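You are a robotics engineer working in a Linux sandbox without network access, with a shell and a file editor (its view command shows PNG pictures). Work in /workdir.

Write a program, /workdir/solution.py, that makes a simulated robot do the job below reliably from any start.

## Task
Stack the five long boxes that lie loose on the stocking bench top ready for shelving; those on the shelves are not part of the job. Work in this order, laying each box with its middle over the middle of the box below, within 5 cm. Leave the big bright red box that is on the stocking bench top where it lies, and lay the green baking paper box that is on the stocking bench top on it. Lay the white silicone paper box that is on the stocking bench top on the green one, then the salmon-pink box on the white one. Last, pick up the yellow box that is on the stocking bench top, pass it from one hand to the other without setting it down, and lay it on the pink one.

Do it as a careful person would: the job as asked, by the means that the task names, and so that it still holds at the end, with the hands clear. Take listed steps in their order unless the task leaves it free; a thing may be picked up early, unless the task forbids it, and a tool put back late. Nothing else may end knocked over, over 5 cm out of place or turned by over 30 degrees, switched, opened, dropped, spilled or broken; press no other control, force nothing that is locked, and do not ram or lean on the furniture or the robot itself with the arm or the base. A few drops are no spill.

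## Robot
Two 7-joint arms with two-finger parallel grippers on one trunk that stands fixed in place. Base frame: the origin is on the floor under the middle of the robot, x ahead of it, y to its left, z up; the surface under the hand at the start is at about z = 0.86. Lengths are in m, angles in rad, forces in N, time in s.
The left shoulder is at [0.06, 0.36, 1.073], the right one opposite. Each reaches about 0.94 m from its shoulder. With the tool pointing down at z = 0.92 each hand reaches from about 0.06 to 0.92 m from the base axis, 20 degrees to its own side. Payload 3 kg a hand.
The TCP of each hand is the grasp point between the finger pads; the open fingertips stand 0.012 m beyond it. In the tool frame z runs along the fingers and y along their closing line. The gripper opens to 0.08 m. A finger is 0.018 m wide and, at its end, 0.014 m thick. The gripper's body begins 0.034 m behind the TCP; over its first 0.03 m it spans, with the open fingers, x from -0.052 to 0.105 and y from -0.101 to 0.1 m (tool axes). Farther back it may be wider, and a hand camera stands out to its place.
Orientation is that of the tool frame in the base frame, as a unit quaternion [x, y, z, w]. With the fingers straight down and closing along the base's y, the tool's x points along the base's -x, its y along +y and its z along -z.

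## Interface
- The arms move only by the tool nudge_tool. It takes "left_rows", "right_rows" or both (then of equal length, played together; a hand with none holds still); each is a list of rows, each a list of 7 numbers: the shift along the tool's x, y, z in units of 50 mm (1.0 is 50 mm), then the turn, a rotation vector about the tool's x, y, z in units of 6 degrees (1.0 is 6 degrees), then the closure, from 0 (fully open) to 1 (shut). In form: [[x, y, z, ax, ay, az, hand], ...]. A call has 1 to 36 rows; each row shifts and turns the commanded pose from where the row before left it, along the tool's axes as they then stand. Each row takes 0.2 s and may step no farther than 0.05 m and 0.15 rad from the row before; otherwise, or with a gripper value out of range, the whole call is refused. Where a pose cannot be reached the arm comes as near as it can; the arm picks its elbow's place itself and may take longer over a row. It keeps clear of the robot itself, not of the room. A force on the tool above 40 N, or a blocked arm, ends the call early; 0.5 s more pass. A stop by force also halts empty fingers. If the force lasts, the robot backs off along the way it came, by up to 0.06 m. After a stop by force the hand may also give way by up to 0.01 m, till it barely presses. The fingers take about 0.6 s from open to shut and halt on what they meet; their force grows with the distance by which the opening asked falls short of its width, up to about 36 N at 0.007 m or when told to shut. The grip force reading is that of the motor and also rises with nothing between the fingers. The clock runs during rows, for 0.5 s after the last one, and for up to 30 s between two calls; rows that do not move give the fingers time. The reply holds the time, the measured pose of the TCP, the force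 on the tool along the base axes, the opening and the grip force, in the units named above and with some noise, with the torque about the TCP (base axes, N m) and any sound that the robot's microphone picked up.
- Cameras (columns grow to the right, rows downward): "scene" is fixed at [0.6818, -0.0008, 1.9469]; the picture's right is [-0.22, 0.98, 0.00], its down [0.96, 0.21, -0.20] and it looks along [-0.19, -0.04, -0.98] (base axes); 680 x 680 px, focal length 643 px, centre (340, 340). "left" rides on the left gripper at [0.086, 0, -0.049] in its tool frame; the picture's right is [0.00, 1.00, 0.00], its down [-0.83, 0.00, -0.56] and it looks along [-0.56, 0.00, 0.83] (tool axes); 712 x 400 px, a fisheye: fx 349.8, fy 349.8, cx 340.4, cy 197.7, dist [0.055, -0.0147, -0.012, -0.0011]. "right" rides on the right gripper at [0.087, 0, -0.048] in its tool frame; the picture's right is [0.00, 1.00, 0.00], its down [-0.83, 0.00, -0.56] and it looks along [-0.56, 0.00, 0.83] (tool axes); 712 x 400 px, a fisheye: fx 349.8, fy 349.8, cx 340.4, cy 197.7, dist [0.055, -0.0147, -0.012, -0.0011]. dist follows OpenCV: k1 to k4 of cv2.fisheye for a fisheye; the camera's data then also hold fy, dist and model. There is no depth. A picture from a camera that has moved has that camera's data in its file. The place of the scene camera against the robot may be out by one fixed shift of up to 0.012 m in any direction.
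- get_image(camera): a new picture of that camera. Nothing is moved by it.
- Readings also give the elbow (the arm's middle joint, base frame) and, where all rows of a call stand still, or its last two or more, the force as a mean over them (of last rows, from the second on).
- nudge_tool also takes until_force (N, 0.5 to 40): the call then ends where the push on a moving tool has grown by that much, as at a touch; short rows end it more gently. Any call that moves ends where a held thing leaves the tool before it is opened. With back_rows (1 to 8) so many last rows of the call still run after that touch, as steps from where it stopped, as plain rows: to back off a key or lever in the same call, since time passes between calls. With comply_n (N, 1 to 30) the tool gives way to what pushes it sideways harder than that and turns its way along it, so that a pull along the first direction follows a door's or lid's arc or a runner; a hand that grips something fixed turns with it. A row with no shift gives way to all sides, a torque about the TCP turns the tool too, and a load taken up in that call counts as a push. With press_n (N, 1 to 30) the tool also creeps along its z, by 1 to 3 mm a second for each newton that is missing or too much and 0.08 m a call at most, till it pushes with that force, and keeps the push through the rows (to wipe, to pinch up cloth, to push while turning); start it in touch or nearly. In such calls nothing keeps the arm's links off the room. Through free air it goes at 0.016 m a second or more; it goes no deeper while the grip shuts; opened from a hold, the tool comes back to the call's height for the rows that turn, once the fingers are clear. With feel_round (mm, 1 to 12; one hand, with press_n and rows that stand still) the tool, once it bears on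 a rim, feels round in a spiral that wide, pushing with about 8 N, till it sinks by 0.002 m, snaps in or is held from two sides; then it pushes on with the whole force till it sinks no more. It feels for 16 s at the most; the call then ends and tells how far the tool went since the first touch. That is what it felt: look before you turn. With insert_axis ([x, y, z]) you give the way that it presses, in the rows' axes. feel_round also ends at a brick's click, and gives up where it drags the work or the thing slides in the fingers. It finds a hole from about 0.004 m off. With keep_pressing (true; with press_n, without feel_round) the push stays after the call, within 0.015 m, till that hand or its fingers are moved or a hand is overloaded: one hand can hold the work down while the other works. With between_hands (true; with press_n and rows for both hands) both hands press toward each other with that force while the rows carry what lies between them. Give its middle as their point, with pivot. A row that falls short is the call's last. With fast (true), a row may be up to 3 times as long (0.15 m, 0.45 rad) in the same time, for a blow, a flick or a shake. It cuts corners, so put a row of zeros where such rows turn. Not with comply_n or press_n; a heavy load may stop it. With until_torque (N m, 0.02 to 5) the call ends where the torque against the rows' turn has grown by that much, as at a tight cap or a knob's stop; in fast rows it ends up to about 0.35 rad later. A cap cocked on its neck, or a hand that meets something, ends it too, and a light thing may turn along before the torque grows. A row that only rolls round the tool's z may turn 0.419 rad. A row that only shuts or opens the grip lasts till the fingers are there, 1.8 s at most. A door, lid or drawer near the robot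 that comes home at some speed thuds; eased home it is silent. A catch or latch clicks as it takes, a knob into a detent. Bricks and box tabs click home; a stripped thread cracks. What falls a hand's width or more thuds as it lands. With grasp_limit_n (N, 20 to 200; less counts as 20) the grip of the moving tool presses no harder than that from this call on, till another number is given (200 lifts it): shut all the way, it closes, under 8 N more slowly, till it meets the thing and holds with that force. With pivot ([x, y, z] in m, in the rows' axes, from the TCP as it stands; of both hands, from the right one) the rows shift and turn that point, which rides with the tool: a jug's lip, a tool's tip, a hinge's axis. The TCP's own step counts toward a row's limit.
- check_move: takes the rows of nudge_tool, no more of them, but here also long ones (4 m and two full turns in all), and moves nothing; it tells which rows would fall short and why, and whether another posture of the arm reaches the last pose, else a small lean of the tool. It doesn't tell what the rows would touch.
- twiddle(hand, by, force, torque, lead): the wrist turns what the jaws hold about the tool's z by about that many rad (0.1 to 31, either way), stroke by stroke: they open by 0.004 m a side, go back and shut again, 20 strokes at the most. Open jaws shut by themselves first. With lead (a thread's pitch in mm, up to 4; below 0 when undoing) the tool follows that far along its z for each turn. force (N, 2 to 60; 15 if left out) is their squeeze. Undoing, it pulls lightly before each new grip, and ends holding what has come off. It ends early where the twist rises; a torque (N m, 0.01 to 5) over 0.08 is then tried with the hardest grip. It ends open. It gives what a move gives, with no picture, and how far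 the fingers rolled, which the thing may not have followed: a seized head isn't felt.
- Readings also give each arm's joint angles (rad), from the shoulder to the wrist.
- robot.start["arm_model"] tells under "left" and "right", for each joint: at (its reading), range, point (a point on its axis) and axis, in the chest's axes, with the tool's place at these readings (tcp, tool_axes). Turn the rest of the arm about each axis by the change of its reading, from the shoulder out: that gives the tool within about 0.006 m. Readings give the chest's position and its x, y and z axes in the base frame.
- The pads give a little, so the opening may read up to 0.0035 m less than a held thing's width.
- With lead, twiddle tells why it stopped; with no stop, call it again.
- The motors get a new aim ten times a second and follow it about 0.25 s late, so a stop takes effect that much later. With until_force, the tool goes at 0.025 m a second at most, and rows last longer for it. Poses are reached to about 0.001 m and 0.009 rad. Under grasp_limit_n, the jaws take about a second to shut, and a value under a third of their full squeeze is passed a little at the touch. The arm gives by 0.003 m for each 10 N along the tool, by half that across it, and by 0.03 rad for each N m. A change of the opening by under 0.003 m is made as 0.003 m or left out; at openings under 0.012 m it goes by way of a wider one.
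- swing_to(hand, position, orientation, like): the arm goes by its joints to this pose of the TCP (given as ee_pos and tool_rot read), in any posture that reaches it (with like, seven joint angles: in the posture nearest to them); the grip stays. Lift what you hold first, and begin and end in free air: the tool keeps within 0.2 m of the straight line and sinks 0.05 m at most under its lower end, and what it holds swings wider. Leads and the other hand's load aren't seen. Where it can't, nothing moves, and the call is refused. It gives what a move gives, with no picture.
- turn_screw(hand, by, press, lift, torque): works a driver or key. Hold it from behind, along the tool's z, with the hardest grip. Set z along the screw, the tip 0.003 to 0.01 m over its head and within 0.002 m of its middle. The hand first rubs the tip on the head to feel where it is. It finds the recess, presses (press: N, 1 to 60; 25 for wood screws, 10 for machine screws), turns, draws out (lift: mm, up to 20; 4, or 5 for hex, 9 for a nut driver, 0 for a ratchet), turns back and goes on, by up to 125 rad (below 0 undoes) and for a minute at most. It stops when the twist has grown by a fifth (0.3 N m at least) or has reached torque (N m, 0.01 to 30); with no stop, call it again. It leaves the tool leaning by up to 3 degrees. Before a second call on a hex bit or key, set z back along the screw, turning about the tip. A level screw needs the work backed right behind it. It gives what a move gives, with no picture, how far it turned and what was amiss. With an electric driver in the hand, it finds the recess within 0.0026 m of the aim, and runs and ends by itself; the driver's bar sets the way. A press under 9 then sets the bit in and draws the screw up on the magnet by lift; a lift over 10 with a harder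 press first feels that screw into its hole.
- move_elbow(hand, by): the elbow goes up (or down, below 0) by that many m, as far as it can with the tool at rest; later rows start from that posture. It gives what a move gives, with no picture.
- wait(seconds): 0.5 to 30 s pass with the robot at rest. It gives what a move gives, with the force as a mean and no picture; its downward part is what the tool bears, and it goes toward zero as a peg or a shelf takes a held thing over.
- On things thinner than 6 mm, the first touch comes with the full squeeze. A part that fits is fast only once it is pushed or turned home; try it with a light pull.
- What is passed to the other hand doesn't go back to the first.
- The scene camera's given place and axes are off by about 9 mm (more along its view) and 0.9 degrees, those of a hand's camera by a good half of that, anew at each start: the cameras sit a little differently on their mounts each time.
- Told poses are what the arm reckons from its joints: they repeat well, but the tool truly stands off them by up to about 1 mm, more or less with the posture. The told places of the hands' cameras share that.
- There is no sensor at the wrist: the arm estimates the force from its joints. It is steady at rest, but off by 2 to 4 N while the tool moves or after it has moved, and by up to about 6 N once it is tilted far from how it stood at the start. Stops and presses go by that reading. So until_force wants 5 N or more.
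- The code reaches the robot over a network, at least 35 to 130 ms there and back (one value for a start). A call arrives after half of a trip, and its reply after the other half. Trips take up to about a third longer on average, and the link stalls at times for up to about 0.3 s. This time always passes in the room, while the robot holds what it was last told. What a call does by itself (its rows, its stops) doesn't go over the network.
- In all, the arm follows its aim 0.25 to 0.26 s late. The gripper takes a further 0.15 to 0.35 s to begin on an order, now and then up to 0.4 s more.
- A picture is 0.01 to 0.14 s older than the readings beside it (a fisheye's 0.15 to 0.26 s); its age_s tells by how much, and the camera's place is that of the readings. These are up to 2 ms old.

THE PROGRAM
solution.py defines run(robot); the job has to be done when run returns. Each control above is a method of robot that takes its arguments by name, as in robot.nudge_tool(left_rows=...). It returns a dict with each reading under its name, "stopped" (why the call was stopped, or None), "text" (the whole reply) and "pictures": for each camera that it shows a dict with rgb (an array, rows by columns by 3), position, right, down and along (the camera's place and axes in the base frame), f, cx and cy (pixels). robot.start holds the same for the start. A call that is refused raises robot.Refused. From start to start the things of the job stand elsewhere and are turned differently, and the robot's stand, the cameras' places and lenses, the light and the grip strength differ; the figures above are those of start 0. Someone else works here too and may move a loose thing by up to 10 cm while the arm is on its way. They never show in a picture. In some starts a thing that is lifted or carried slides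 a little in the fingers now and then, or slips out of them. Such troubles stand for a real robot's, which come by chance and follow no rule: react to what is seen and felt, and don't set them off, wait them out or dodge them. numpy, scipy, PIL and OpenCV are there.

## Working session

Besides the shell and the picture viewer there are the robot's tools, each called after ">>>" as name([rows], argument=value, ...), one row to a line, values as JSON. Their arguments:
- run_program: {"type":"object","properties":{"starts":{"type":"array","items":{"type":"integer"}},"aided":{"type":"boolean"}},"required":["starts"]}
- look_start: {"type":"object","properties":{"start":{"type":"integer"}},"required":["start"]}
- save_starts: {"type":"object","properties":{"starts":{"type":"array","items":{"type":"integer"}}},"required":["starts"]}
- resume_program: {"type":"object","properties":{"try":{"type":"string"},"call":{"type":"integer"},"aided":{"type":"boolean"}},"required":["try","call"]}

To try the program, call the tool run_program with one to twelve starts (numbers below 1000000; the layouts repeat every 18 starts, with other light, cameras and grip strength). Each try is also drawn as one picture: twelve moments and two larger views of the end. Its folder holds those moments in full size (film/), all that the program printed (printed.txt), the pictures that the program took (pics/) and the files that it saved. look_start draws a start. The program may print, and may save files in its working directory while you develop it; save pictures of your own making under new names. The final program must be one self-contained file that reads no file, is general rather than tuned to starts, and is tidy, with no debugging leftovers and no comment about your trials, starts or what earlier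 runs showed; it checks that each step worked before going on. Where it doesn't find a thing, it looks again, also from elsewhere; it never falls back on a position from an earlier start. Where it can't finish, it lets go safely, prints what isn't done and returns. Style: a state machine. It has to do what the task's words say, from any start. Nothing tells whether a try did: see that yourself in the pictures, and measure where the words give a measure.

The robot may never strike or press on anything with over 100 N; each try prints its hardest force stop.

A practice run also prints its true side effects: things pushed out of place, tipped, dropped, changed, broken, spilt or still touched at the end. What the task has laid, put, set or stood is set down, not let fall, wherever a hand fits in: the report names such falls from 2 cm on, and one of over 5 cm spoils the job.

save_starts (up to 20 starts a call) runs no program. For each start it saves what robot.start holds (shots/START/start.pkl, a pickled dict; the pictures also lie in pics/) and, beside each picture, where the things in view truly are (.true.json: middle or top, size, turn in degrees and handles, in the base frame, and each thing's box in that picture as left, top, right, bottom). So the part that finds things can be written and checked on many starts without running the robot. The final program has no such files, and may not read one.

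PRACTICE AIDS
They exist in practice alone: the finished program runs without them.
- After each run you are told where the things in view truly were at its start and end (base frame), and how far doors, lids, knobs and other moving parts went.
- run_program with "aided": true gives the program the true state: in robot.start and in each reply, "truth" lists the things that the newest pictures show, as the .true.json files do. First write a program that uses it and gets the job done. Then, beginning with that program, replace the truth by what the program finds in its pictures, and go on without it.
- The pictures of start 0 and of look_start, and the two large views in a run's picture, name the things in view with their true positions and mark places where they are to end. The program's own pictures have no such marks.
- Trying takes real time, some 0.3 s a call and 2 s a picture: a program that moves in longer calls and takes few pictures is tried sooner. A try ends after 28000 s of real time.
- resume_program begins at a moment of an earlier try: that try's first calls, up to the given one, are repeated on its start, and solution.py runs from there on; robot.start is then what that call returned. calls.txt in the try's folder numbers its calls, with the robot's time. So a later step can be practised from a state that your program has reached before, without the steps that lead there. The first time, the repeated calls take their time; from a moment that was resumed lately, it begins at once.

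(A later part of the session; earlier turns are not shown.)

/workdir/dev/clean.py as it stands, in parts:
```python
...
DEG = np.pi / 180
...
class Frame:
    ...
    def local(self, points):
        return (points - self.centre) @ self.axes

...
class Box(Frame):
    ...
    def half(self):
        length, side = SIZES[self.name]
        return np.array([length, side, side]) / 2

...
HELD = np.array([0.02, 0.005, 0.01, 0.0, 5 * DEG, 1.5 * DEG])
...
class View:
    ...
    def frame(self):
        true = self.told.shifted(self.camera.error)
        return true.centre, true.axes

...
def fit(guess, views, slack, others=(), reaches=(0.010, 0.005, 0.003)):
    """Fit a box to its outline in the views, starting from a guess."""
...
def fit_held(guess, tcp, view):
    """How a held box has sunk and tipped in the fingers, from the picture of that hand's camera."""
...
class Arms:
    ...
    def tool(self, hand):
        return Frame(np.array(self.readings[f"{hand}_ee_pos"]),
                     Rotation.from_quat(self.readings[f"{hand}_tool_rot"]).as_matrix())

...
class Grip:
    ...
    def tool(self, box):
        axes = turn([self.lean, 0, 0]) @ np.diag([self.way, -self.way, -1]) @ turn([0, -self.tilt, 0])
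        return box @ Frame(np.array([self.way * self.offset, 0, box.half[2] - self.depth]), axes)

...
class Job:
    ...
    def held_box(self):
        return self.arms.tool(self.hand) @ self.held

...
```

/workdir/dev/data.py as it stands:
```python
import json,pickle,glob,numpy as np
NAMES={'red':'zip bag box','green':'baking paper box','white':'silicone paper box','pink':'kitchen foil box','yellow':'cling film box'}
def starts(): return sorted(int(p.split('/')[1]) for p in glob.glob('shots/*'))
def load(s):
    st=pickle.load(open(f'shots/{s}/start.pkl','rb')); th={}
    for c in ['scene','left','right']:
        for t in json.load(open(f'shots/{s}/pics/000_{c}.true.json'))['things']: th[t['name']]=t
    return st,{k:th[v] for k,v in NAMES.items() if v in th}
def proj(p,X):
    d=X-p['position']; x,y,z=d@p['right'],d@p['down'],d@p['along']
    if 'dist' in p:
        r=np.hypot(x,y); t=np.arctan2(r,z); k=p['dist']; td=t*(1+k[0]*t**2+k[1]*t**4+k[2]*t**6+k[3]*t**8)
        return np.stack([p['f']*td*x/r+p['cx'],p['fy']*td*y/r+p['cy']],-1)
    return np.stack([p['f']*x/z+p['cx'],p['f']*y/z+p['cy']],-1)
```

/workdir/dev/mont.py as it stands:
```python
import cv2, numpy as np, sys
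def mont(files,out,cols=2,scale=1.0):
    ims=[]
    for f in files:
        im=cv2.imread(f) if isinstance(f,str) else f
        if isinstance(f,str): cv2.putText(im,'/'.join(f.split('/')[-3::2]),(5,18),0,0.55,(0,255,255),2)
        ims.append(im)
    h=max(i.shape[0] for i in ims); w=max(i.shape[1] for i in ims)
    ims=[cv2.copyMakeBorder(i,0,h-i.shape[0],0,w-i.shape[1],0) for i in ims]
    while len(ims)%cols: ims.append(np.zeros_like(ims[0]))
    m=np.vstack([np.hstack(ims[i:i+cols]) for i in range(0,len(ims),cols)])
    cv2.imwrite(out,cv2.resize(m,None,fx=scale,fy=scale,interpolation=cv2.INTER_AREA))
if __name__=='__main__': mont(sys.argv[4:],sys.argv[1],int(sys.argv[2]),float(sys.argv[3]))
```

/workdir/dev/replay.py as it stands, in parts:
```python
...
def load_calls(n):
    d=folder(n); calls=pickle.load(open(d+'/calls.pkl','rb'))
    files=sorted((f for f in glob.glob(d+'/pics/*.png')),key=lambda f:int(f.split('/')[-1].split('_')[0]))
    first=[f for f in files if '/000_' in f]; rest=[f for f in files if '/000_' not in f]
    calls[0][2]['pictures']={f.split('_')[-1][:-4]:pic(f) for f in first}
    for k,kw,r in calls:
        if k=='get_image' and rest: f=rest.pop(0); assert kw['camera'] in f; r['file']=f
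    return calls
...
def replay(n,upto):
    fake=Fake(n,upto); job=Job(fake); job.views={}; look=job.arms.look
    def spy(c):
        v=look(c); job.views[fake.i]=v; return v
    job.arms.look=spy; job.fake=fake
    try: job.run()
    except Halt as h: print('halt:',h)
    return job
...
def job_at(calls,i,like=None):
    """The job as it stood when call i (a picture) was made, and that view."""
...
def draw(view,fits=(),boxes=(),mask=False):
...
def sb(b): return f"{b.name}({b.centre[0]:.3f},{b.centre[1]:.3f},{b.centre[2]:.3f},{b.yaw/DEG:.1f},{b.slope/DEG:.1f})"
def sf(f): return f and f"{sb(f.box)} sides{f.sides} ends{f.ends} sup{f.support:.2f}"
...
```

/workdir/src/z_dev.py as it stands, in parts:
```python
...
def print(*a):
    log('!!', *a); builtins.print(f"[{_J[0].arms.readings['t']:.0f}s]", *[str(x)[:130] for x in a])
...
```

View /workdir/runs/031_start210/film.png

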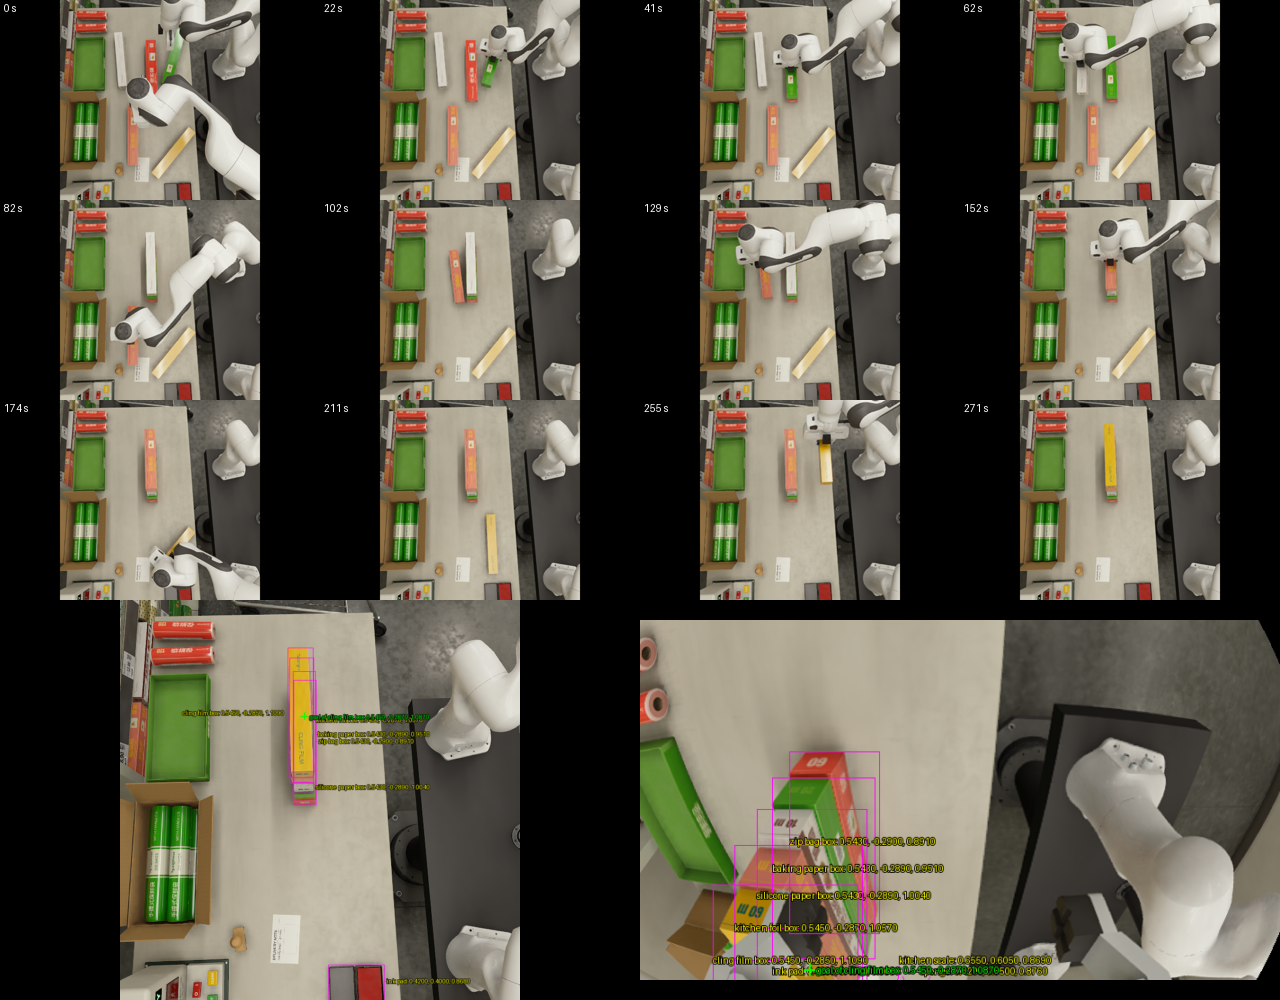

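```bash
cd /workdir; cat > dev/t1.py <<'EOF'
exec(open('/workdir/dev/replay.py').read().split("if __name__")[0])
calls=load_calls('31:210')
for i in range(100,123):
    k,kw,r=calls[i]
    print(i,k,kw.get('camera') or [a for a in kw if a!='grasp_limit_n'],r.get('t'),r.get('left_ee_pos'),r.get('left_contact_force'),r.get('left_ft_torque'),r.get('left_gripper_width'),(r.get('stopped') or '')[:50])
ims=[]
for i,(k,kw,r) in enumerate(calls):
    if k=='get_image' and 101<=i<=116 and kw['camera']!='scene':
        job,view=job_at(calls,i)
        g=job.held_box()
        if kw['camera']!=job.hand:
            f=fit(g,[view],HELD,reaches=(0.02,0.01,0.005,0.003))
        else:
            f=fit_held(g,job.arms.tool(job.hand).centre,view)
        print(i,kw['camera'],sb(g),sf(f),g.local(view.frame()[0])[2]-g.half[2])
        ims.append(draw(view,[f],[g]))
while len(ims)%2: ims.append(ims[0]*0)
cv2.imwrite('/workdir/dev/a.png',np.vstack([np.hstack(ims[i:i+2]) for i in range(0,len(ims),2)]))
EOF
python3 dev/t1.py
```

```text
100 nudge_tool ['left_rows'] 173.9 [0.465, 0.2143, 0.921] [-1.6, 1.8, -2.1] [-0.35, -0.35, 0.05] 0.0488 
101 get_image scene None None None None None 
102 get_image left None None None None None 
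103 nudge_tool ['left_rows'] 177.2 [0.4428, 0.2016, 0.9607] [-1.4, 1.5, -2.4] [-0.15, -0.09, -0.01] 0.0488 
104 nudge_tool ['right_rows'] 178.2 [0.4428, 0.2017, 0.9606] [-1.4, 1.6, -2.3] [-0.14, -0.09, 0.0] 0.0488 
105 nudge_tool ['right_rows'] 182.6 [0.4429, 0.2018, 0.9606] [-0.6, 0.1, -2.4] [0.02, -0.02, 0.07] 0.0488 
106 get_image right None None None None None 
107 nudge_tool ['right_rows'] 183.7 [0.4429, 0.2016, 0.9606] [-0.7, 0.0, -2.4] [0.02, -0.03, 0.07] 0.0488 
108 nudge_tool ['right_rows'] 185.4 [0.4429, 0.2016, 0.9606] [-1.2, -0.1, -2.3] [0.02, -0.07, 0.1] 0.0488 
109 nudge_tool ['right_rows'] 189.5 [0.4429, 0.2016, 0.9606] [-1.0, 0.3, -1.5] [0.11, -0.08, 0.2] 0.0488 
110 nudge_tool ['left_rows'] 191.4 [0.4429, 0.1816, 0.9304] [-1.4, -0.2, -2.3] [-0.17, -0.12, 0.1] 0.0488 
111 get_image left None None None None None 
112 nudge_tool ['left_rows'] 193.2 [0.4437, 0.1814, 0.9175] [-12.1, 3.7, 31.0] [-0.11, -0.01, 0.07] 0.049 
113 nudge_tool ['left_rows'] 194.2 [0.4436, 0.1818, 0.9165] [-2.5, 1.3, -4.4] [-0.17, -0.28, 0.08] 0.049 stopped in row 3 (left hand): the force on the too
114 nudge_tool ['left_rows'] 195.9 [0.4408, 0.1803, 0.9323] [-1.7, 2.3, -1.3] [-0.23, -0.12, 0.06] 0.0488 
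115 get_image left None None None None None 
116 nudge_tool ['left_rows'] 197.8 [0.4417, 0.1798, 0.9133] [-3.1, 1.6, 15.6] [-0.18, 0.41, -0.01] 0.049 
117 nudge_tool ['left_rows'] 199.2 [0.4418, 0.1797, 0.9129] [-2.5, 1.1, 27.9] [-0.08, -0.02, -0.02] 0.049 
118 nudge_tool ['left_rows', 'until_force'] 200.3 [0.4423, 0.1798, 0.9116] [0.0, -1.2, -2.3] [-0.13, -0.06, 0.01] 0.049 stopped in row 3 (left hand): the force on the too
119 nudge_tool ['left_rows', 'until_force'] 201.6 [0.4419, 0.1797, 0.9114] [-0.8, 0.9, -2.2] [-0.02, -0.1, 0.11] 0.049 stopped in row 4 (left hand): the force on the too
120 nudge_tool ['left_rows', 'until_force'] 202.7 [0.4422, 0.1795, 0.9114] [-0.2, 0.9, -2.3] [-0.24, -0.07, 0.1] 0.049 stopped in row 3 (left hand): the force on the too
121 nudge_tool ['left_rows'] 204.1 [0.4422, 0.1795, 0.9115] [-0.4, 0.1, -0.3] [-0.13, -0.1, 0.11] 0.0798 
122 nudge_tool ['left_rows'] 205.8 [0.4421, 0.1796, 0.9615] [-0.9, 0.3, 0.1] [-0.33, -0.32, -0.02] 0.0798 
102 left yellow(0.433,0.180,0.914,47.8,0.3) yellow(0.436,0.181,0.890,47.3,0.7) sides40 ends0 sup0.95 0.010763344154041156
106 right yellow(0.443,0.162,0.954,90.0,0.3) yellow(0.445,0.169,0.923,89.8,0.3) sides53 ends6 sup0.56 0.1126709280249224
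111 left yellow(0.443,0.141,0.923,90.0,0.3) yellow(0.444,0.143,0.900,89.6,0.8) sides42 ends0 sup1.00 0.011113159047569772
115 left yellow(0.441,0.140,0.925,90.1,0.5) yellow(0.442,0.140,0.906,89.8,0.8) sides37 ends0 sup1.00 0.010914428382336125
```

View /workdir/dev/a.png

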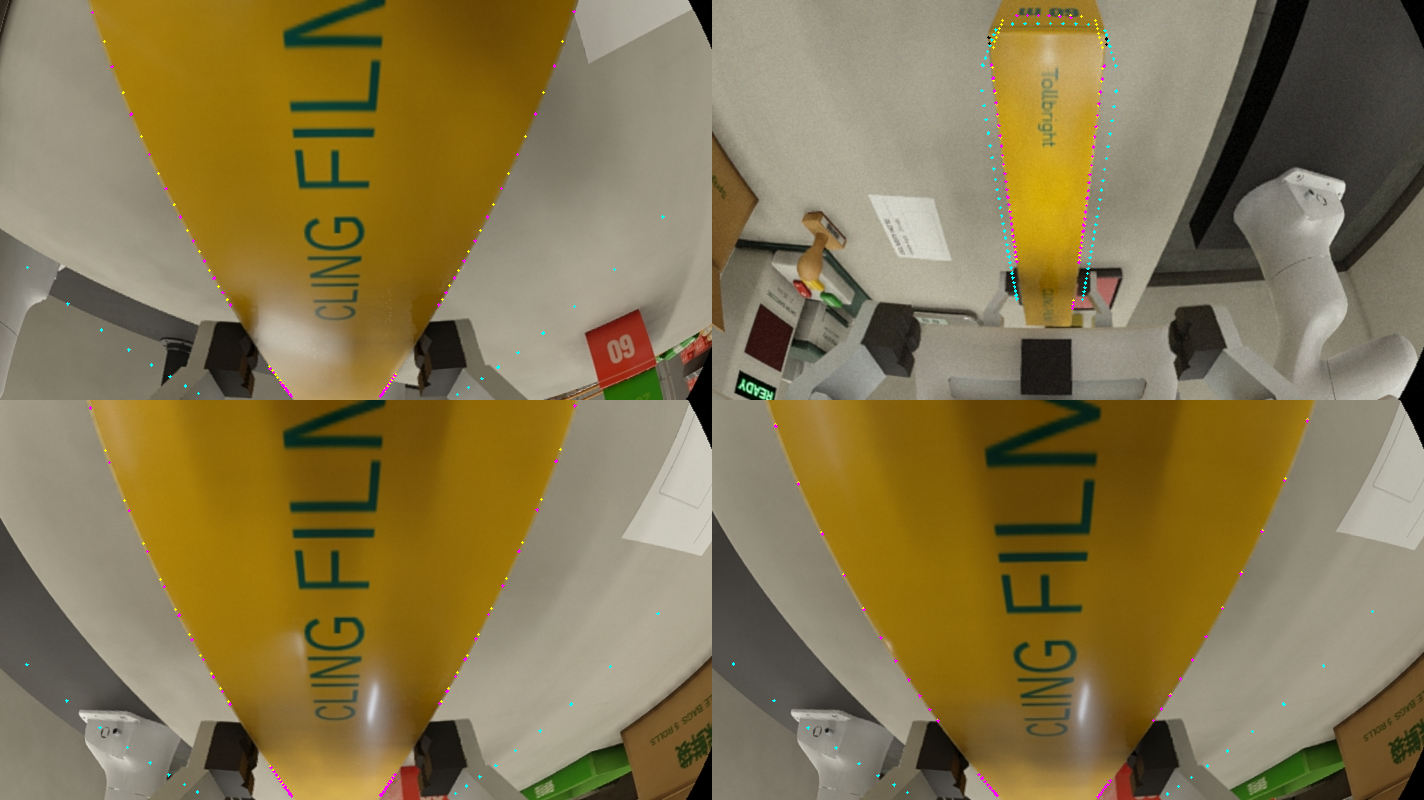

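```bash
cd /workdir; cat > dev/t_sag.py <<'EOF'
exec(open('/workdir/dev/replay.py').read().split("if __name__")[0])
import os
rows=[]
for run in sys.argv[1:]:
  for d in sorted(glob.glob(f'/workdir/runs/{int(run):03d}_*')):
    n=f"{run}:{d.split('start')[1]}"; calls=load_calls(n)
    for i,(k,kw,r) in enumerate(calls):
        st=r.get('state')
        if k=='get_image' and st and st['held'] and kw['camera']==st['hand']:
            job,view=job_at(calls,i); g=job.held_box(); tool=job.arms.tool(job.hand)
            f=fit_held(g,tool.centre,view); eye=view.frame()[0]
            h0,h1=(b.local(eye)[2]-b.half[2] for b in (g,f.box))
            sink=f.box.local(tool.centre)[2]-g.local(tool.centre)[2]
            tip=np.arcsin((g.axes.T@f.box.axes)[2,0])/DEG
            rows.append((n,i,st['at'],g.name,h0*1e3,h1*1e3,sink*1e3,tip,f.support,f.sides,(g.half[2]-f.box.local(tool.centre)[2])*1e3))
pickle.dump(rows,open('/workdir/dev/sag.pkl','wb'))
print(len(rows))
EOF
time python3 dev/t_sag.py 28 29 30 31; python3 - <<'EOF'
import pickle,numpy as np
rows=pickle.load(open('/workdir/dev/sag.pkl','rb'))
near=[r for r in rows if r[4]<=21]; far=[r for r in rows if r[4]>21]
print('near',len(near),'far',len(far))
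f=lambda r:print(r[0],r[1],r[2],r[3],'h0 %.0f h1 %.0f sink %.0f tip %.1f sup %.2f sides %d depth %.0f'%r[4:])
print('near with support>0.6')
for r in near:
    if r[8]>0.6 and r[9]>=8: f(r)
print('far, odd')
for r in far:
    if abs(r[6])>4 or abs(r[7])>3 or r[8]<0.75: f(r)
EOF
```

```text
Still running in the background as job /tmp/bash_jobs.1000/71c82063aeb9 (pid 7069).
```

```bash
cd /tmp/bash_jobs.1000/71c82063aeb9; cat stderr; wc -l stdout; head -120 stdout
```

```text
real	10m15.487s
user	10m12.403s
sys	0m1.500s
177 stdout
648
near 198 far 450
near with support>0.6
28:45 56 grasp pink h0 16 h1 15 sink -0 tip 0.3 sup 1.00 sides 15 depth 18
28:45 59 aim pink h0 16 h1 15 sink 0 tip 0.4 sup 1.00 sides 15 depth 18
28:45 61 lay pink h0 16 h1 15 sink 0 tip 0.4 sup 1.00 sides 15 depth 18
28:45 213 lay pink h0 21 h1 21 sink 1 tip 0.0 sup 1.00 sides 15 depth 22
28:45 240 aim pink h0 20 h1 20 sink 0 tip -0.1 sup 1.00 sides 13 depth 24
28:45 242 lay pink h0 20 h1 20 sink 0 tip 0.0 sup 1.00 sides 14 depth 24
28:45 343 aim yellow h0 12 h1 4 sink -4 tip -2.7 sup 1.00 sides 8 depth 19
28:54 14 grasp white h0 20 h1 21 sink 1 tip -0.1 sup 0.82 sides 18 depth 17
28:54 128 grasp yellow h0 10 h1 8 sink -1 tip 0.4 sup 1.00 sides 13 depth 19
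28:56 62 lay pink h0 20 h1 21 sink 0 tip 0.0 sup 1.00 sides 12 depth 23
28:56 94 aim yellow h0 13 h1 3 sink -3 tip 3.7 sup 1.00 sides 8 depth 21
28:57 31 grasp green h0 19 h1 20 sink 1 tip -0.3 sup 1.00 sides 13 depth 22
28:57 34 aim green h0 20 h1 20 sink 0 tip -0.2 sup 1.00 sides 13 depth 23
28:57 36 lay green h0 19 h1 20 sink 1 tip -0.4 sup 1.00 sides 12 depth 22
28:57 52 grasp white h0 20 h1 22 sink 2 tip -0.2 sup 1.00 sides 14 depth 21
28:57 55 aim white h0 19 h1 22 sink 2 tip -0.3 sup 1.00 sides 14 depth 21
28:57 57 lay white h0 20 h1 19 sink -3 tip -1.3 sup 1.00 sides 11 depth 26
28:57 92 grasp pink h0 19 h1 19 sink -2 tip -0.8 sup 0.92 sides 11 depth 25
28:57 95 aim pink h0 19 h1 21 sink 2 tip -0.0 sup 1.00 sides 13 depth 21
28:57 97 lay pink h0 19 h1 21 sink 2 tip -0.1 sup 0.92 sides 12 depth 21
28:57 114 grasp yellow h0 6 h1 7 sink 0 tip 0.5 sup 1.00 sides 11 depth 18
28:59 78 grasp yellow h0 19 h1 15 sink -3 tip -0.6 sup 0.95 sides 21 depth 21
28:59 94 aim yellow h0 15 h1 8 sink -5 tip 0.8 sup 0.92 sides 11 depth 25
28:59 96 lay yellow h0 15 h1 8 sink -6 tip 0.8 sup 1.00 sides 11 depth 26
28:62 79 grasp yellow h0 13 h1 10 sink -2 tip -0.2 sup 1.00 sides 17 depth 20
28:62 93 grasp yellow h0 13 h1 11 sink -1 tip -0.2 sup 0.94 sides 17 depth 19
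28:67 78 grasp yellow h0 11 h1 10 sink -0 tip -0.1 sup 1.00 sides 16 depth 18
28:67 105 grasp yellow h0 18 h1 14 sink -4 tip 0.4 sup 1.00 sides 13 depth 22
28:67 108 aim yellow h0 19 h1 14 sink -4 tip 0.4 sup 1.00 sides 15 depth 22
28:67 110 lay yellow h0 19 h1 14 sink -4 tip 0.5 sup 1.00 sides 13 depth 22
28:69 14 grasp white h0 20 h1 21 sink 1 tip 0.0 sup 0.93 sides 14 depth 22
28:69 16 lay white h0 20 h1 21 sink 1 tip -0.2 sup 0.80 sides 12 depth 22
28:69 31 grasp green h0 20 h1 20 sink 0 tip -0.1 sup 1.00 sides 15 depth 23
28:69 34 aim green h0 20 h1 20 sink 0 tip -0.2 sup 1.00 sides 15 depth 23
28:69 36 lay green h0 20 h1 20 sink 1 tip 0.0 sup 1.00 sides 15 depth 22
28:69 52 grasp white h0 20 h1 21 sink 1 tip 0.2 sup 0.87 sides 13 depth 22
28:69 55 aim white h0 20 h1 21 sink 1 tip -0.0 sup 0.93 sides 14 depth 22
28:69 57 lay white h0 20 h1 21 sink 0 tip -0.6 sup 0.87 sides 13 depth 23
28:69 73 grasp pink h0 20 h1 19 sink -1 tip -0.1 sup 1.00 sides 13 depth 24
28:69 76 aim pink h0 20 h1 19 sink -1 tip -0.2 sup 1.00 sides 15 depth 24
28:69 78 lay pink h0 20 h1 19 sink -1 tip 0.0 sup 1.00 sides 15 depth 24
28:69 95 grasp yellow h0 9 h1 7 sink -2 tip -0.0 sup 1.00 sides 11 depth 20
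28:70 78 grasp yellow h0 20 h1 19 sink -0 tip -0.4 sup 0.87 sides 20 depth 18
28:70 96 lay yellow h0 15 h1 15 sink -0 tip 0.1 sup 1.00 sides 22 depth 23
28:71 57 grasp pink h0 14 h1 11 sink -2 tip -0.6 sup 1.00 sides 10 depth 20
28:71 60 aim pink h0 14 h1 11 sink -2 tip -0.6 sup 1.00 sides 9 depth 20
28:71 62 lay pink h0 14 h1 10 sink -2 tip -0.8 sup 1.00 sides 10 depth 20
29:72 128 grasp yellow h0 10 h1 6 sink -3 tip 0.4 sup 0.90 sides 9 depth 21
29:72 142 grasp yellow h0 10 h1 7 sink -3 tip 0.2 sup 1.00 sides 11 depth 21
29:73 144 grasp yellow h0 14 h1 8 sink -5 tip 0.4 sup 1.00 sides 12 depth 23
29:74 96 grasp yellow h0 14 h1 12 sink -1 tip -0.3 sup 1.00 sides 18 depth 19
29:83 79 grasp yellow h0 11 h1 13 sink 2 tip 0.3 sup 1.00 sides 20 depth 16
29:86 73 lay pink h0 20 h1 20 sink 0 tip 0.3 sup 1.00 sides 14 depth 26
30:198 114 grasp yellow h0 12 h1 9 sink -2 tip 0.4 sup 1.00 sides 14 depth 20
30:199 97 grasp yellow h0 13 h1 10 sink -3 tip 0.5 sup 0.94 sides 16 depth 21
30:200 78 grasp yellow h0 8 h1 7 sink -1 tip 0.1 sup 1.00 sides 11 depth 19
30:200 96 lay yellow h0 19 h1 19 sink -0 tip -0.0 sup 1.00 sides 20 depth 20
30:201 74 grasp pink h0 17 h1 15 sink -1 tip -0.6 sup 1.00 sides 9 depth 24
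30:201 130 aim yellow h0 18 h1 11 sink -5 tip 1.0 sup 1.00 sides 18 depth 23
30:201 132 lay yellow h0 18 h1 11 sink -5 tip 1.1 sup 1.00 sides 18 depth 23
30:202 78 grasp yellow h0 14 h1 11 sink -2 tip 0.1 sup 1.00 sides 18 depth 20
30:202 94 aim yellow h0 16 h1 8 sink -6 tip -0.7 sup 1.00 sides 13 depth 24
30:202 96 lay yellow h0 16 h1 8 sink -6 tip -0.9 sup 1.00 sides 13 depth 24
30:203 78 grasp yellow h0 12 h1 8 sink -3 tip -0.3 sup 1.00 sides 13 depth 21
30:203 96 lay yellow h0 12 h1 0 sink 9 tip 12.1 sup 0.80 sides 49 depth 10
30:204 92 grasp yellow h0 13 h1 10 sink -2 tip -0.5 sup 0.94 sides 16 depth 20
30:204 106 grasp yellow h0 13 h1 10 sink -3 tip -0.3 sup 0.93 sides 14 depth 21
30:204 122 aim yellow h0 13 h1 4 sink -6 tip 1.6 sup 1.00 sides 8 depth 19
30:204 124 lay yellow h0 13 h1 4 sink -6 tip 1.6 sup 1.00 sides 8 depth 20
30:205 95 grasp yellow h0 18 h1 14 sink -4 tip 0.1 sup 0.80 sides 16 depth 22
30:205 111 aim yellow h0 12 h1 3 sink -1 tip -4.7 sup 1.00 sides 8 depth 19
30:206 39 aim white h0 21 h1 21 sink 0 tip -0.1 sup 1.00 sides 16 depth 25
30:206 41 lay white h0 20 h1 21 sink 1 tip 0.0 sup 0.94 sides 15 depth 25
30:206 79 grasp yellow h0 17 h1 15 sink -1 tip -0.1 sup 0.95 sides 19 depth 19
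30:206 95 aim yellow h0 16 h1 6 sink -8 tip 1.7 sup 1.00 sides 9 depth 21
30:206 97 lay yellow h0 16 h1 5 sink -8 tip 1.7 sup 1.00 sides 8 depth 21
30:207 78 grasp yellow h0 18 h1 15 sink -2 tip -0.3 sup 1.00 sides 21 depth 20
30:207 96 lay yellow h0 11 h1 11 sink 0 tip 0.1 sup 1.00 sides 20 depth 22
30:208 63 lay pink h0 16 h1 13 sink -3 tip -0.2 sup 1.00 sides 8 depth 26
30:208 80 grasp yellow h0 10 h1 8 sink -3 tip 0.0 sup 1.00 sides 12 depth 21
30:208 98 grasp yellow h0 10 h1 8 sink -2 tip -0.1 sup 1.00 sides 12 depth 20
30:209 93 grasp yellow h0 11 h1 9 sink -2 tip 0.3 sup 1.00 sides 13 depth 20
31:210 102 grasp yellow h0 11 h1 33 sink 23 tip 0.4 sup 0.95 sides 40 depth -5
31:210 111 lay yellow h0 11 h1 33 sink 23 tip 0.6 sup 1.00 sides 42 depth -5
31:210 115 lay yellow h0 11 h1 28 sink 19 tip 0.8 sup 1.00 sides 37 depth -1
31:210 135 grasp yellow h0 11 h1 6 sink -5 tip -0.5 sup 1.00 sides 9 depth 23
31:210 151 aim yellow h0 14 h1 5 sink -5 tip 2.1 sup 1.00 sides 10 depth 22
31:210 153 lay yellow h0 14 h1 5 sink -5 tip 2.0 sup 1.00 sides 8 depth 22
31:211 78 grasp yellow h0 15 h1 15 sink 0 tip -0.1 sup 0.95 sides 19 depth 18
31:211 92 grasp yellow h0 7 h1 5 sink -1 tip 0.9 sup 1.00 sides 9 depth 19
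31:211 108 aim yellow h0 16 h1 10 sink -6 tip -0.2 sup 1.00 sides 17 depth 24
31:211 110 lay yellow h0 16 h1 10 sink -5 tip -0.3 sup 1.00 sides 15 depth 23
31:212 97 grasp yellow h0 19 h1 16 sink -2 tip -0.4 sup 1.00 sides 21 depth 20
31:213 95 grasp yellow h0 11 h1 10 sink -1 tip 0.4 sup 1.00 sides 17 depth 19
31:213 111 aim yellow h0 19 h1 12 sink -5 tip -1.0 sup 1.00 sides 17 depth 25
31:213 113 lay yellow h0 19 h1 12 sink -6 tip -0.9 sup 1.00 sides 18 depth 26
31:214 60 aim pink h0 21 h1 21 sink -0 tip -0.2 sup 1.00 sides 15 depth 25
31:214 78 grasp yellow h0 8 h1 8 sink -0 tip 0.1 sup 0.92 sides 11 depth 18
31:214 95 aim yellow h0 17 h1 8 sink -7 tip 1.3 sup 0.92 sides 11 depth 24
31:214 97 lay yellow h0 17 h1 8 sink -7 tip 1.3 sup 0.92 sides 11 depth 24
31:215 57 grasp pink h0 20 h1 19 sink 0 tip -0.4 sup 1.00 sides 20 depth 18
31:215 60 aim pink h0 19 h1 19 sink 0 tip -0.4 sup 0.89 sides 17 depth 18
31:215 62 lay pink h0 20 h1 19 sink 0 tip -0.6 sup 0.95 sides 18 depth 18
31:215 78 grasp yellow h0 10 h1 9 sink -1 tip 0.1 sup 1.00 sides 15 depth 19
31:228 96 aim yellow h0 19 h1 12 sink -5 tip -1.0 sup 1.00 sides 19 depth 23
31:228 98 lay yellow h0 19 h1 12 sink -5 tip -1.0 sup 1.00 sides 19 depth 23
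31:229 123 grasp yellow h0 10 h1 5 sink -3 tip -1.2 sup 1.00 sides 8 depth 21
31:229 139 aim yellow h0 21 h1 9 sink -10 tip 0.9 sup 1.00 sides 15 depth 22
31:229 141 lay yellow h0 21 h1 9 sink -10 tip 1.4 sup 0.93 sides 13 depth 21
31:230 57 grasp pink h0 20 h1 19 sink -1 tip -0.2 sup 0.93 sides 13 depth 24
31:230 80 grasp pink h0 20 h1 18 sink -1 tip -1.2 sup 0.87 sides 13 depth 24
31:230 82 lay pink h0 20 h1 20 sink -0 tip -0.2 sup 0.93 sides 13 depth 23
31:231 31 grasp green h0 16 h1 16 sink 0 tip -0.4 sup 1.00 sides 11 depth 23
31:231 34 aim green h0 17 h1 16 sink 1 tip -0.7 sup 1.00 sides 9 depth 22
31:231 36 lay green h0 17 h1 17 sink 0 tip -0.1 sup 1.00 sides 10 depth 23
31:231 52 grasp white h0 21 h1 19 sink -1 tip 0.0 sup 0.93 sides 13 depth 20
31:231 55 aim white h0 21 h1 19 sink -1 tip 0.2 sup 0.93 sides 13 depth 20
```

```bash
cd /tmp/bash_jobs.1000/71c82063aeb9; sed -n '/far, odd/,$p' stdout; python3 - <<'EOF'
import pickle,numpy as np
rows=pickle.load(open('/workdir/dev/sag.pkl','rb'))
print('near, found far')
for r in rows:
    if r[4]<=21 and r[5]>21 and abs(r[6])>3: print(r[0],r[1],r[2],r[3],'h0 %.0f h1 %.0f sink %.0f tip %.1f sup %.2f sides %d depth %.0f'%r[4:])
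EOF
```

```text
far, odd
28:54 66 grasp white h0 28 h1 50 sink 24 tip -0.6 sup 0.90 sides 19 depth -1
28:58 76 grasp green h0 25 h1 28 sink 3 tip 0.2 sup 0.37 sides 7 depth 20
28:58 90 grasp green h0 26 h1 28 sink 4 tip 1.0 sup 0.42 sides 8 depth 19
28:58 93 aim green h0 25 h1 49 sink 24 tip 0.2 sup 0.91 sides 21 depth -1
28:58 95 lay green h0 49 h1 59 sink 10 tip -0.1 sup 1.00 sides 27 depth -11
28:59 35 grasp white h0 32 h1 25 sink -8 tip -0.6 sup 0.65 sides 13 depth 31
28:61 31 grasp green h0 23 h1 46 sink 23 tip -0.2 sup 1.00 sides 18 depth 0
28:62 58 grasp pink h0 30 h1 52 sink 21 tip -0.0 sup 1.00 sides 22 depth 2
28:62 63 lay pink h0 53 h1 57 sink 4 tip -0.0 sup 0.92 sides 22 depth -3
28:70 38 aim white h0 39 h1 35 sink -4 tip 0.3 sup 0.70 sides 16 depth 25
28:70 40 lay white h0 39 h1 39 sink -1 tip 0.3 sup 0.71 sides 17 depth 22
28:70 94 aim yellow h0 22 h1 15 sink -6 tip 0.7 sup 1.00 sides 22 depth 23
29:73 14 grasp green h0 25 h1 57 sink 32 tip -0.1 sup 1.00 sides 22 depth -9
29:73 67 grasp white h0 25 h1 12 sink -7 tip 3.0 sup 0.62 sides 5 depth 30
29:73 72 lay white h0 24 h1 21 sink -4 tip -1.1 sup 1.00 sides 15 depth 28
29:74 35 grasp white h0 39 h1 40 sink 3 tip 1.0 sup 0.68 sides 15 depth 20
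29:74 40 lay white h0 40 h1 40 sink -0 tip -0.3 sup 0.74 sides 17 depth 22
29:74 112 aim yellow h0 22 h1 13 sink -7 tip 0.9 sup 1.00 sides 20 depth 26
30:199 35 grasp white h0 24 h1 25 sink 1 tip 0.6 sup 0.67 sides 12 depth 22
30:199 40 lay white h0 25 h1 20 sink -5 tip 0.2 sup 0.69 sides 11 depth 27
30:200 40 lay white h0 31 h1 31 sink -1 tip -0.4 sup 0.70 sides 14 depth 23
30:200 94 aim yellow h0 26 h1 19 sink -5 tip 0.8 sup 0.89 sides 17 depth 20
30:201 52 grasp white h0 34 h1 37 sink -1 tip -3.2 sup 0.62 sides 13 depth 24
30:201 57 lay white h0 37 h1 29 sink -5 tip 2.0 sup 0.77 sides 17 depth 24
30:207 94 aim yellow h0 22 h1 11 sink -7 tip 2.2 sup 1.00 sides 19 depth 22
30:209 55 lay white h0 34 h1 22 sink -9 tip 2.0 sup 0.72 sides 13 depth 31
31:213 52 grasp white h0 39 h1 34 sink 4 tip 5.9 sup 0.83 sides 19 depth 15
31:213 55 aim white h0 33 h1 40 sink -2 tip -5.6 sup 0.80 sides 16 depth 18
31:215 40 lay white h0 27 h1 27 sink -1 tip -0.0 sup 0.67 sides 14 depth 23
31:228 35 grasp white h0 33 h1 30 sink -6 tip -2.2 sup 0.81 sides 17 depth 29
31:228 38 aim white h0 30 h1 34 sink 7 tip 2.3 sup 0.86 sides 18 depth 22
31:228 40 lay white h0 34 h1 22 sink -9 tip 2.0 sup 0.78 sides 14 depth 31
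31:229 80 grasp white h0 32 h1 25 sink -6 tip 0.6 sup 0.89 sides 16 depth 29
31:229 83 aim white h0 25 h1 31 sink 5 tip -0.8 sup 0.86 sides 18 depth 24
31:231 14 grasp white h0 24 h1 26 sink 2 tip 0.3 sup 0.47 sides 8 depth 13
31:231 16 lay white h0 24 h1 24 sink 1 tip 0.5 sup 0.74 sides 14 depth 14
31:232 40 lay white h0 26 h1 12 sink -7 tip -4.3 sup 0.56 sides 5 depth 30
near, found far
28:56 78 grasp yellow h0 6 h1 22 sink 13 tip 2.2 sup 0.06 sides 1 depth 5
28:61 95 grasp yellow h0 13 h1 34 sink 21 tip 0.1 sup 0.53 sides 21 depth -3
31:210 102 grasp yellow h0 11 h1 33 sink 23 tip 0.4 sup 0.95 sides 40 depth -5
31:210 111 lay yellow h0 11 h1 33 sink 23 tip 0.6 sup 1.00 sides 42 depth -5
31:210 115 lay yellow h0 11 h1 28 sink 19 tip 0.8 sup 1.00 sides 37 depth -1
```

```bash
cd /workdir; cat > dev/t1.py <<'EOF'
exec(open('/workdir/dev/replay.py').read().split("if __name__")[0])
ims=[]
for n,i in (('28:56',78),('28:61',95),('28:58',76),('28:58',95),('29:73',14),('31:213',52)):
    calls=load_calls(n); job,view=job_at(calls,i); g=job.held_box()
    f=fit_held(g,job.arms.tool(job.hand).centre,view)
    print(n,i,sb(g),sf(f))
    ims.append(draw(view,[f],[g]))
while len(ims)%2: ims.append(ims[0]*0)
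cv2.imwrite('/workdir/dev/a.png',np.vstack([np.hstack(ims[i:i+2]) for i in range(0,len(ims),2)]))
EOF
python3 dev/t1.py; for s in 028_start61 028_start56; do grep -v '^survey' runs/$s/log.txt | cut -c1-150 | grep -A7 'yellow' | head -14; echo; done; for s in 028_start54 028_start58 028_start62 029_start73; do grep '^!!' runs/$s/log.txt | cut -c1-120; echo; done
```

```text
28:56 78 yellow(0.508,0.206,0.915,-28.5,0.3) yellow(0.506,0.203,0.904,-28.5,2.4) sides1 ends0 sup0.06
28:61 95 yellow(0.443,0.012,0.913,2.7,0.3) yellow(0.444,0.014,0.891,2.7,0.3) sides21 ends0 sup0.53
28:58 76 green(0.513,-0.504,0.921,-82.5,0.0) green(0.515,-0.504,0.918,-82.4,0.2) sides7 ends0 sup0.37
28:58 95 green(0.673,-0.484,0.991,-82.6,0.2) green(0.673,-0.484,0.981,-82.5,0.3) sides27 ends0 sup1.00
29:73 14 green(0.412,-0.261,0.920,86.6,0.2) green(0.412,-0.265,0.888,86.6,0.2) sides22 ends0 sup1.00
31:213 52 white(0.559,0.078,0.915,-90.4,0.1) white(0.558,0.078,0.912,-92.5,5.8) sides19 ends0 sup0.83
plan      t139 call85 cpu0.1 yellow left stack c4.2 grip[1.0, 0.047, 0.018, 0.08, 14.0, 0.0] goal [ 0.548 -0.291  1.11 ] 90 meet [0.41 0.12 0.96]
sight     t146 call88 cpu0.7 y(0.441,0.012,0.885,2,0.0)
grasp     t156 call95 cpu0.2 held y(0.443,0.012,0.913,3,0.3) F17.5 q[0.97, 0.323, -0.351, 2.042, 0.311, 1.009, -2.665]
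pass_over t184 call108 cpu0.3 held y(0.410,0.118,0.922,90,0.8) F17.9 q[0.923, 0.183, -0.037, 2.293, 0.319, 0.504, -0.955]
aim       t190 call111 cpu0.2 held y(0.387,-0.290,1.150,90,0.2) F18.2 q[0.522, -0.833, -0.424, 2.534, -0.096, 1.342, -1.342]
   stop call 112 stopped in row 4 (right hand): the held thing left the tool; the commanded pose is now the at [0.3879, -0.3302, 1.0869] F [-0.2, 2.3,
!! Setback in lay: the right hand did not get there: stopped in row 4 (right hand): the held thing left the tool; the commanded pose is now the measur
recover   t195 call114 cpu0.0 
plan      t197 call116 cpu0.0 yellow right stack c0.3 grip[1.0, 0.0, 0.023, 0.08, 0.0, 0.0] goal [ 0.548 -0.291  1.11 ] -90 meet None
sight     t201 call118 cpu0.2 y(0.385,-0.288,0.885,-89,0.0)
grasp     t211 call125 cpu1.2 held y(0.385,-0.289,0.914,-89,0.2) F17.7 q[0.541, -0.393, -0.384, 2.918, -0.262, 0.602, -1.19]
   stop call 126 stopped in row 8 (right hand): the held thing left the tool; the commanded pose is now the at [0.3881, -0.2909, 1.1369] F [0.6, 2.2, 
!! Setback in aim: the right hand did not get there: stopped in row 8 (right hand): the held thing left the tool; the commanded pose is now the measur
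recover   t218 call128 cpu0.0 

plan      t119 call69 cpu0.1 yellow left stack c4.0 grip[-1.0, 0.047, 0.018, 0.08, 14.0, 0.0] goal [ 0.592 -0.198  1.11 ] -79 meet [0.5  0.24 0.96]
sight     t123 call71 cpu0.7 y(0.509,0.205,0.885,-29,0.0)
grasp     t134 call78 cpu0.2 held y(0.508,0.205,0.915,-29,0.3) F19.8 q[0.754, -0.168, -0.482, 2.787, -0.106, 0.265, -0.129]
pass_over t161 call91 cpu0.3 held y(0.498,0.238,0.951,-90,0.9) F19.9 q[0.733, 0.525, 0.171, 1.691, 0.093, 0.749, -0.759]
aim       t167 call94 cpu0.2 held y(0.436,-0.232,1.152,-79,0.1) F20.4 q[0.361, -0.531, -0.187, 2.368, 0.129, 1.299, -1.604]
   stop call 98 stopped in row 11 (right hand): the force on the tool changed by as much as was asked; the at [0.5998, -0.2345, 1.1113] F [0.4, 2.0, -
lay       t180 call101 cpu0.3 y(0.592,-0.198,1.110,-79,0.0)
verify    t182 call103 cpu0.1 y(0.592,-0.197,1.110,-79,0.0)

!! Setback in lay: the right hand did not get there: stopped in row 10 (right hand): the held thing left the tool; the c
!! The five boxes are stacked.

!! Setback in aim: the right hand did not get there: stopped in row 9 (right hand): the held thing left the tool; the co
!! Setback in lay: the right hand did not get there: stopped in row 4 (right hand): the held thing left the tool; the co
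!! Setback in lay: the right hand did not get there: stopped in row 6 (right hand): the held thing left the tool; the co
!! Setback in aim: the right hand did not get there: stopped in row 5 (right hand): the held thing left the tool; the co
!! Setback in aim: the right hand did not get there: stopped in row 6 (right hand): the held thing left the tool; the co
!! The five boxes are stacked.

!! Setback in pass: the left hand did not get there: stopped in row 9 (left hand): the held thing left the tool; the com
!! The five boxes are stacked.

!! Setback in grasp: the green box sat badly in the fingers
!! Setback in aim: the right hand did not get there: stopped in row 7 (right hand): the held thing left the tool; the co
!! Setback in aim: the right hand did not get there: stopped in row 6 (right hand): the held thing left the tool; the co
!! Setback in aim: the right hand did not get there: stopped in row 15 (right hand): the held thing left the tool; the c
!! Setback in lay: the right hand did not get there: injected in row 6 of 11
!! The five boxes are stacked.
```

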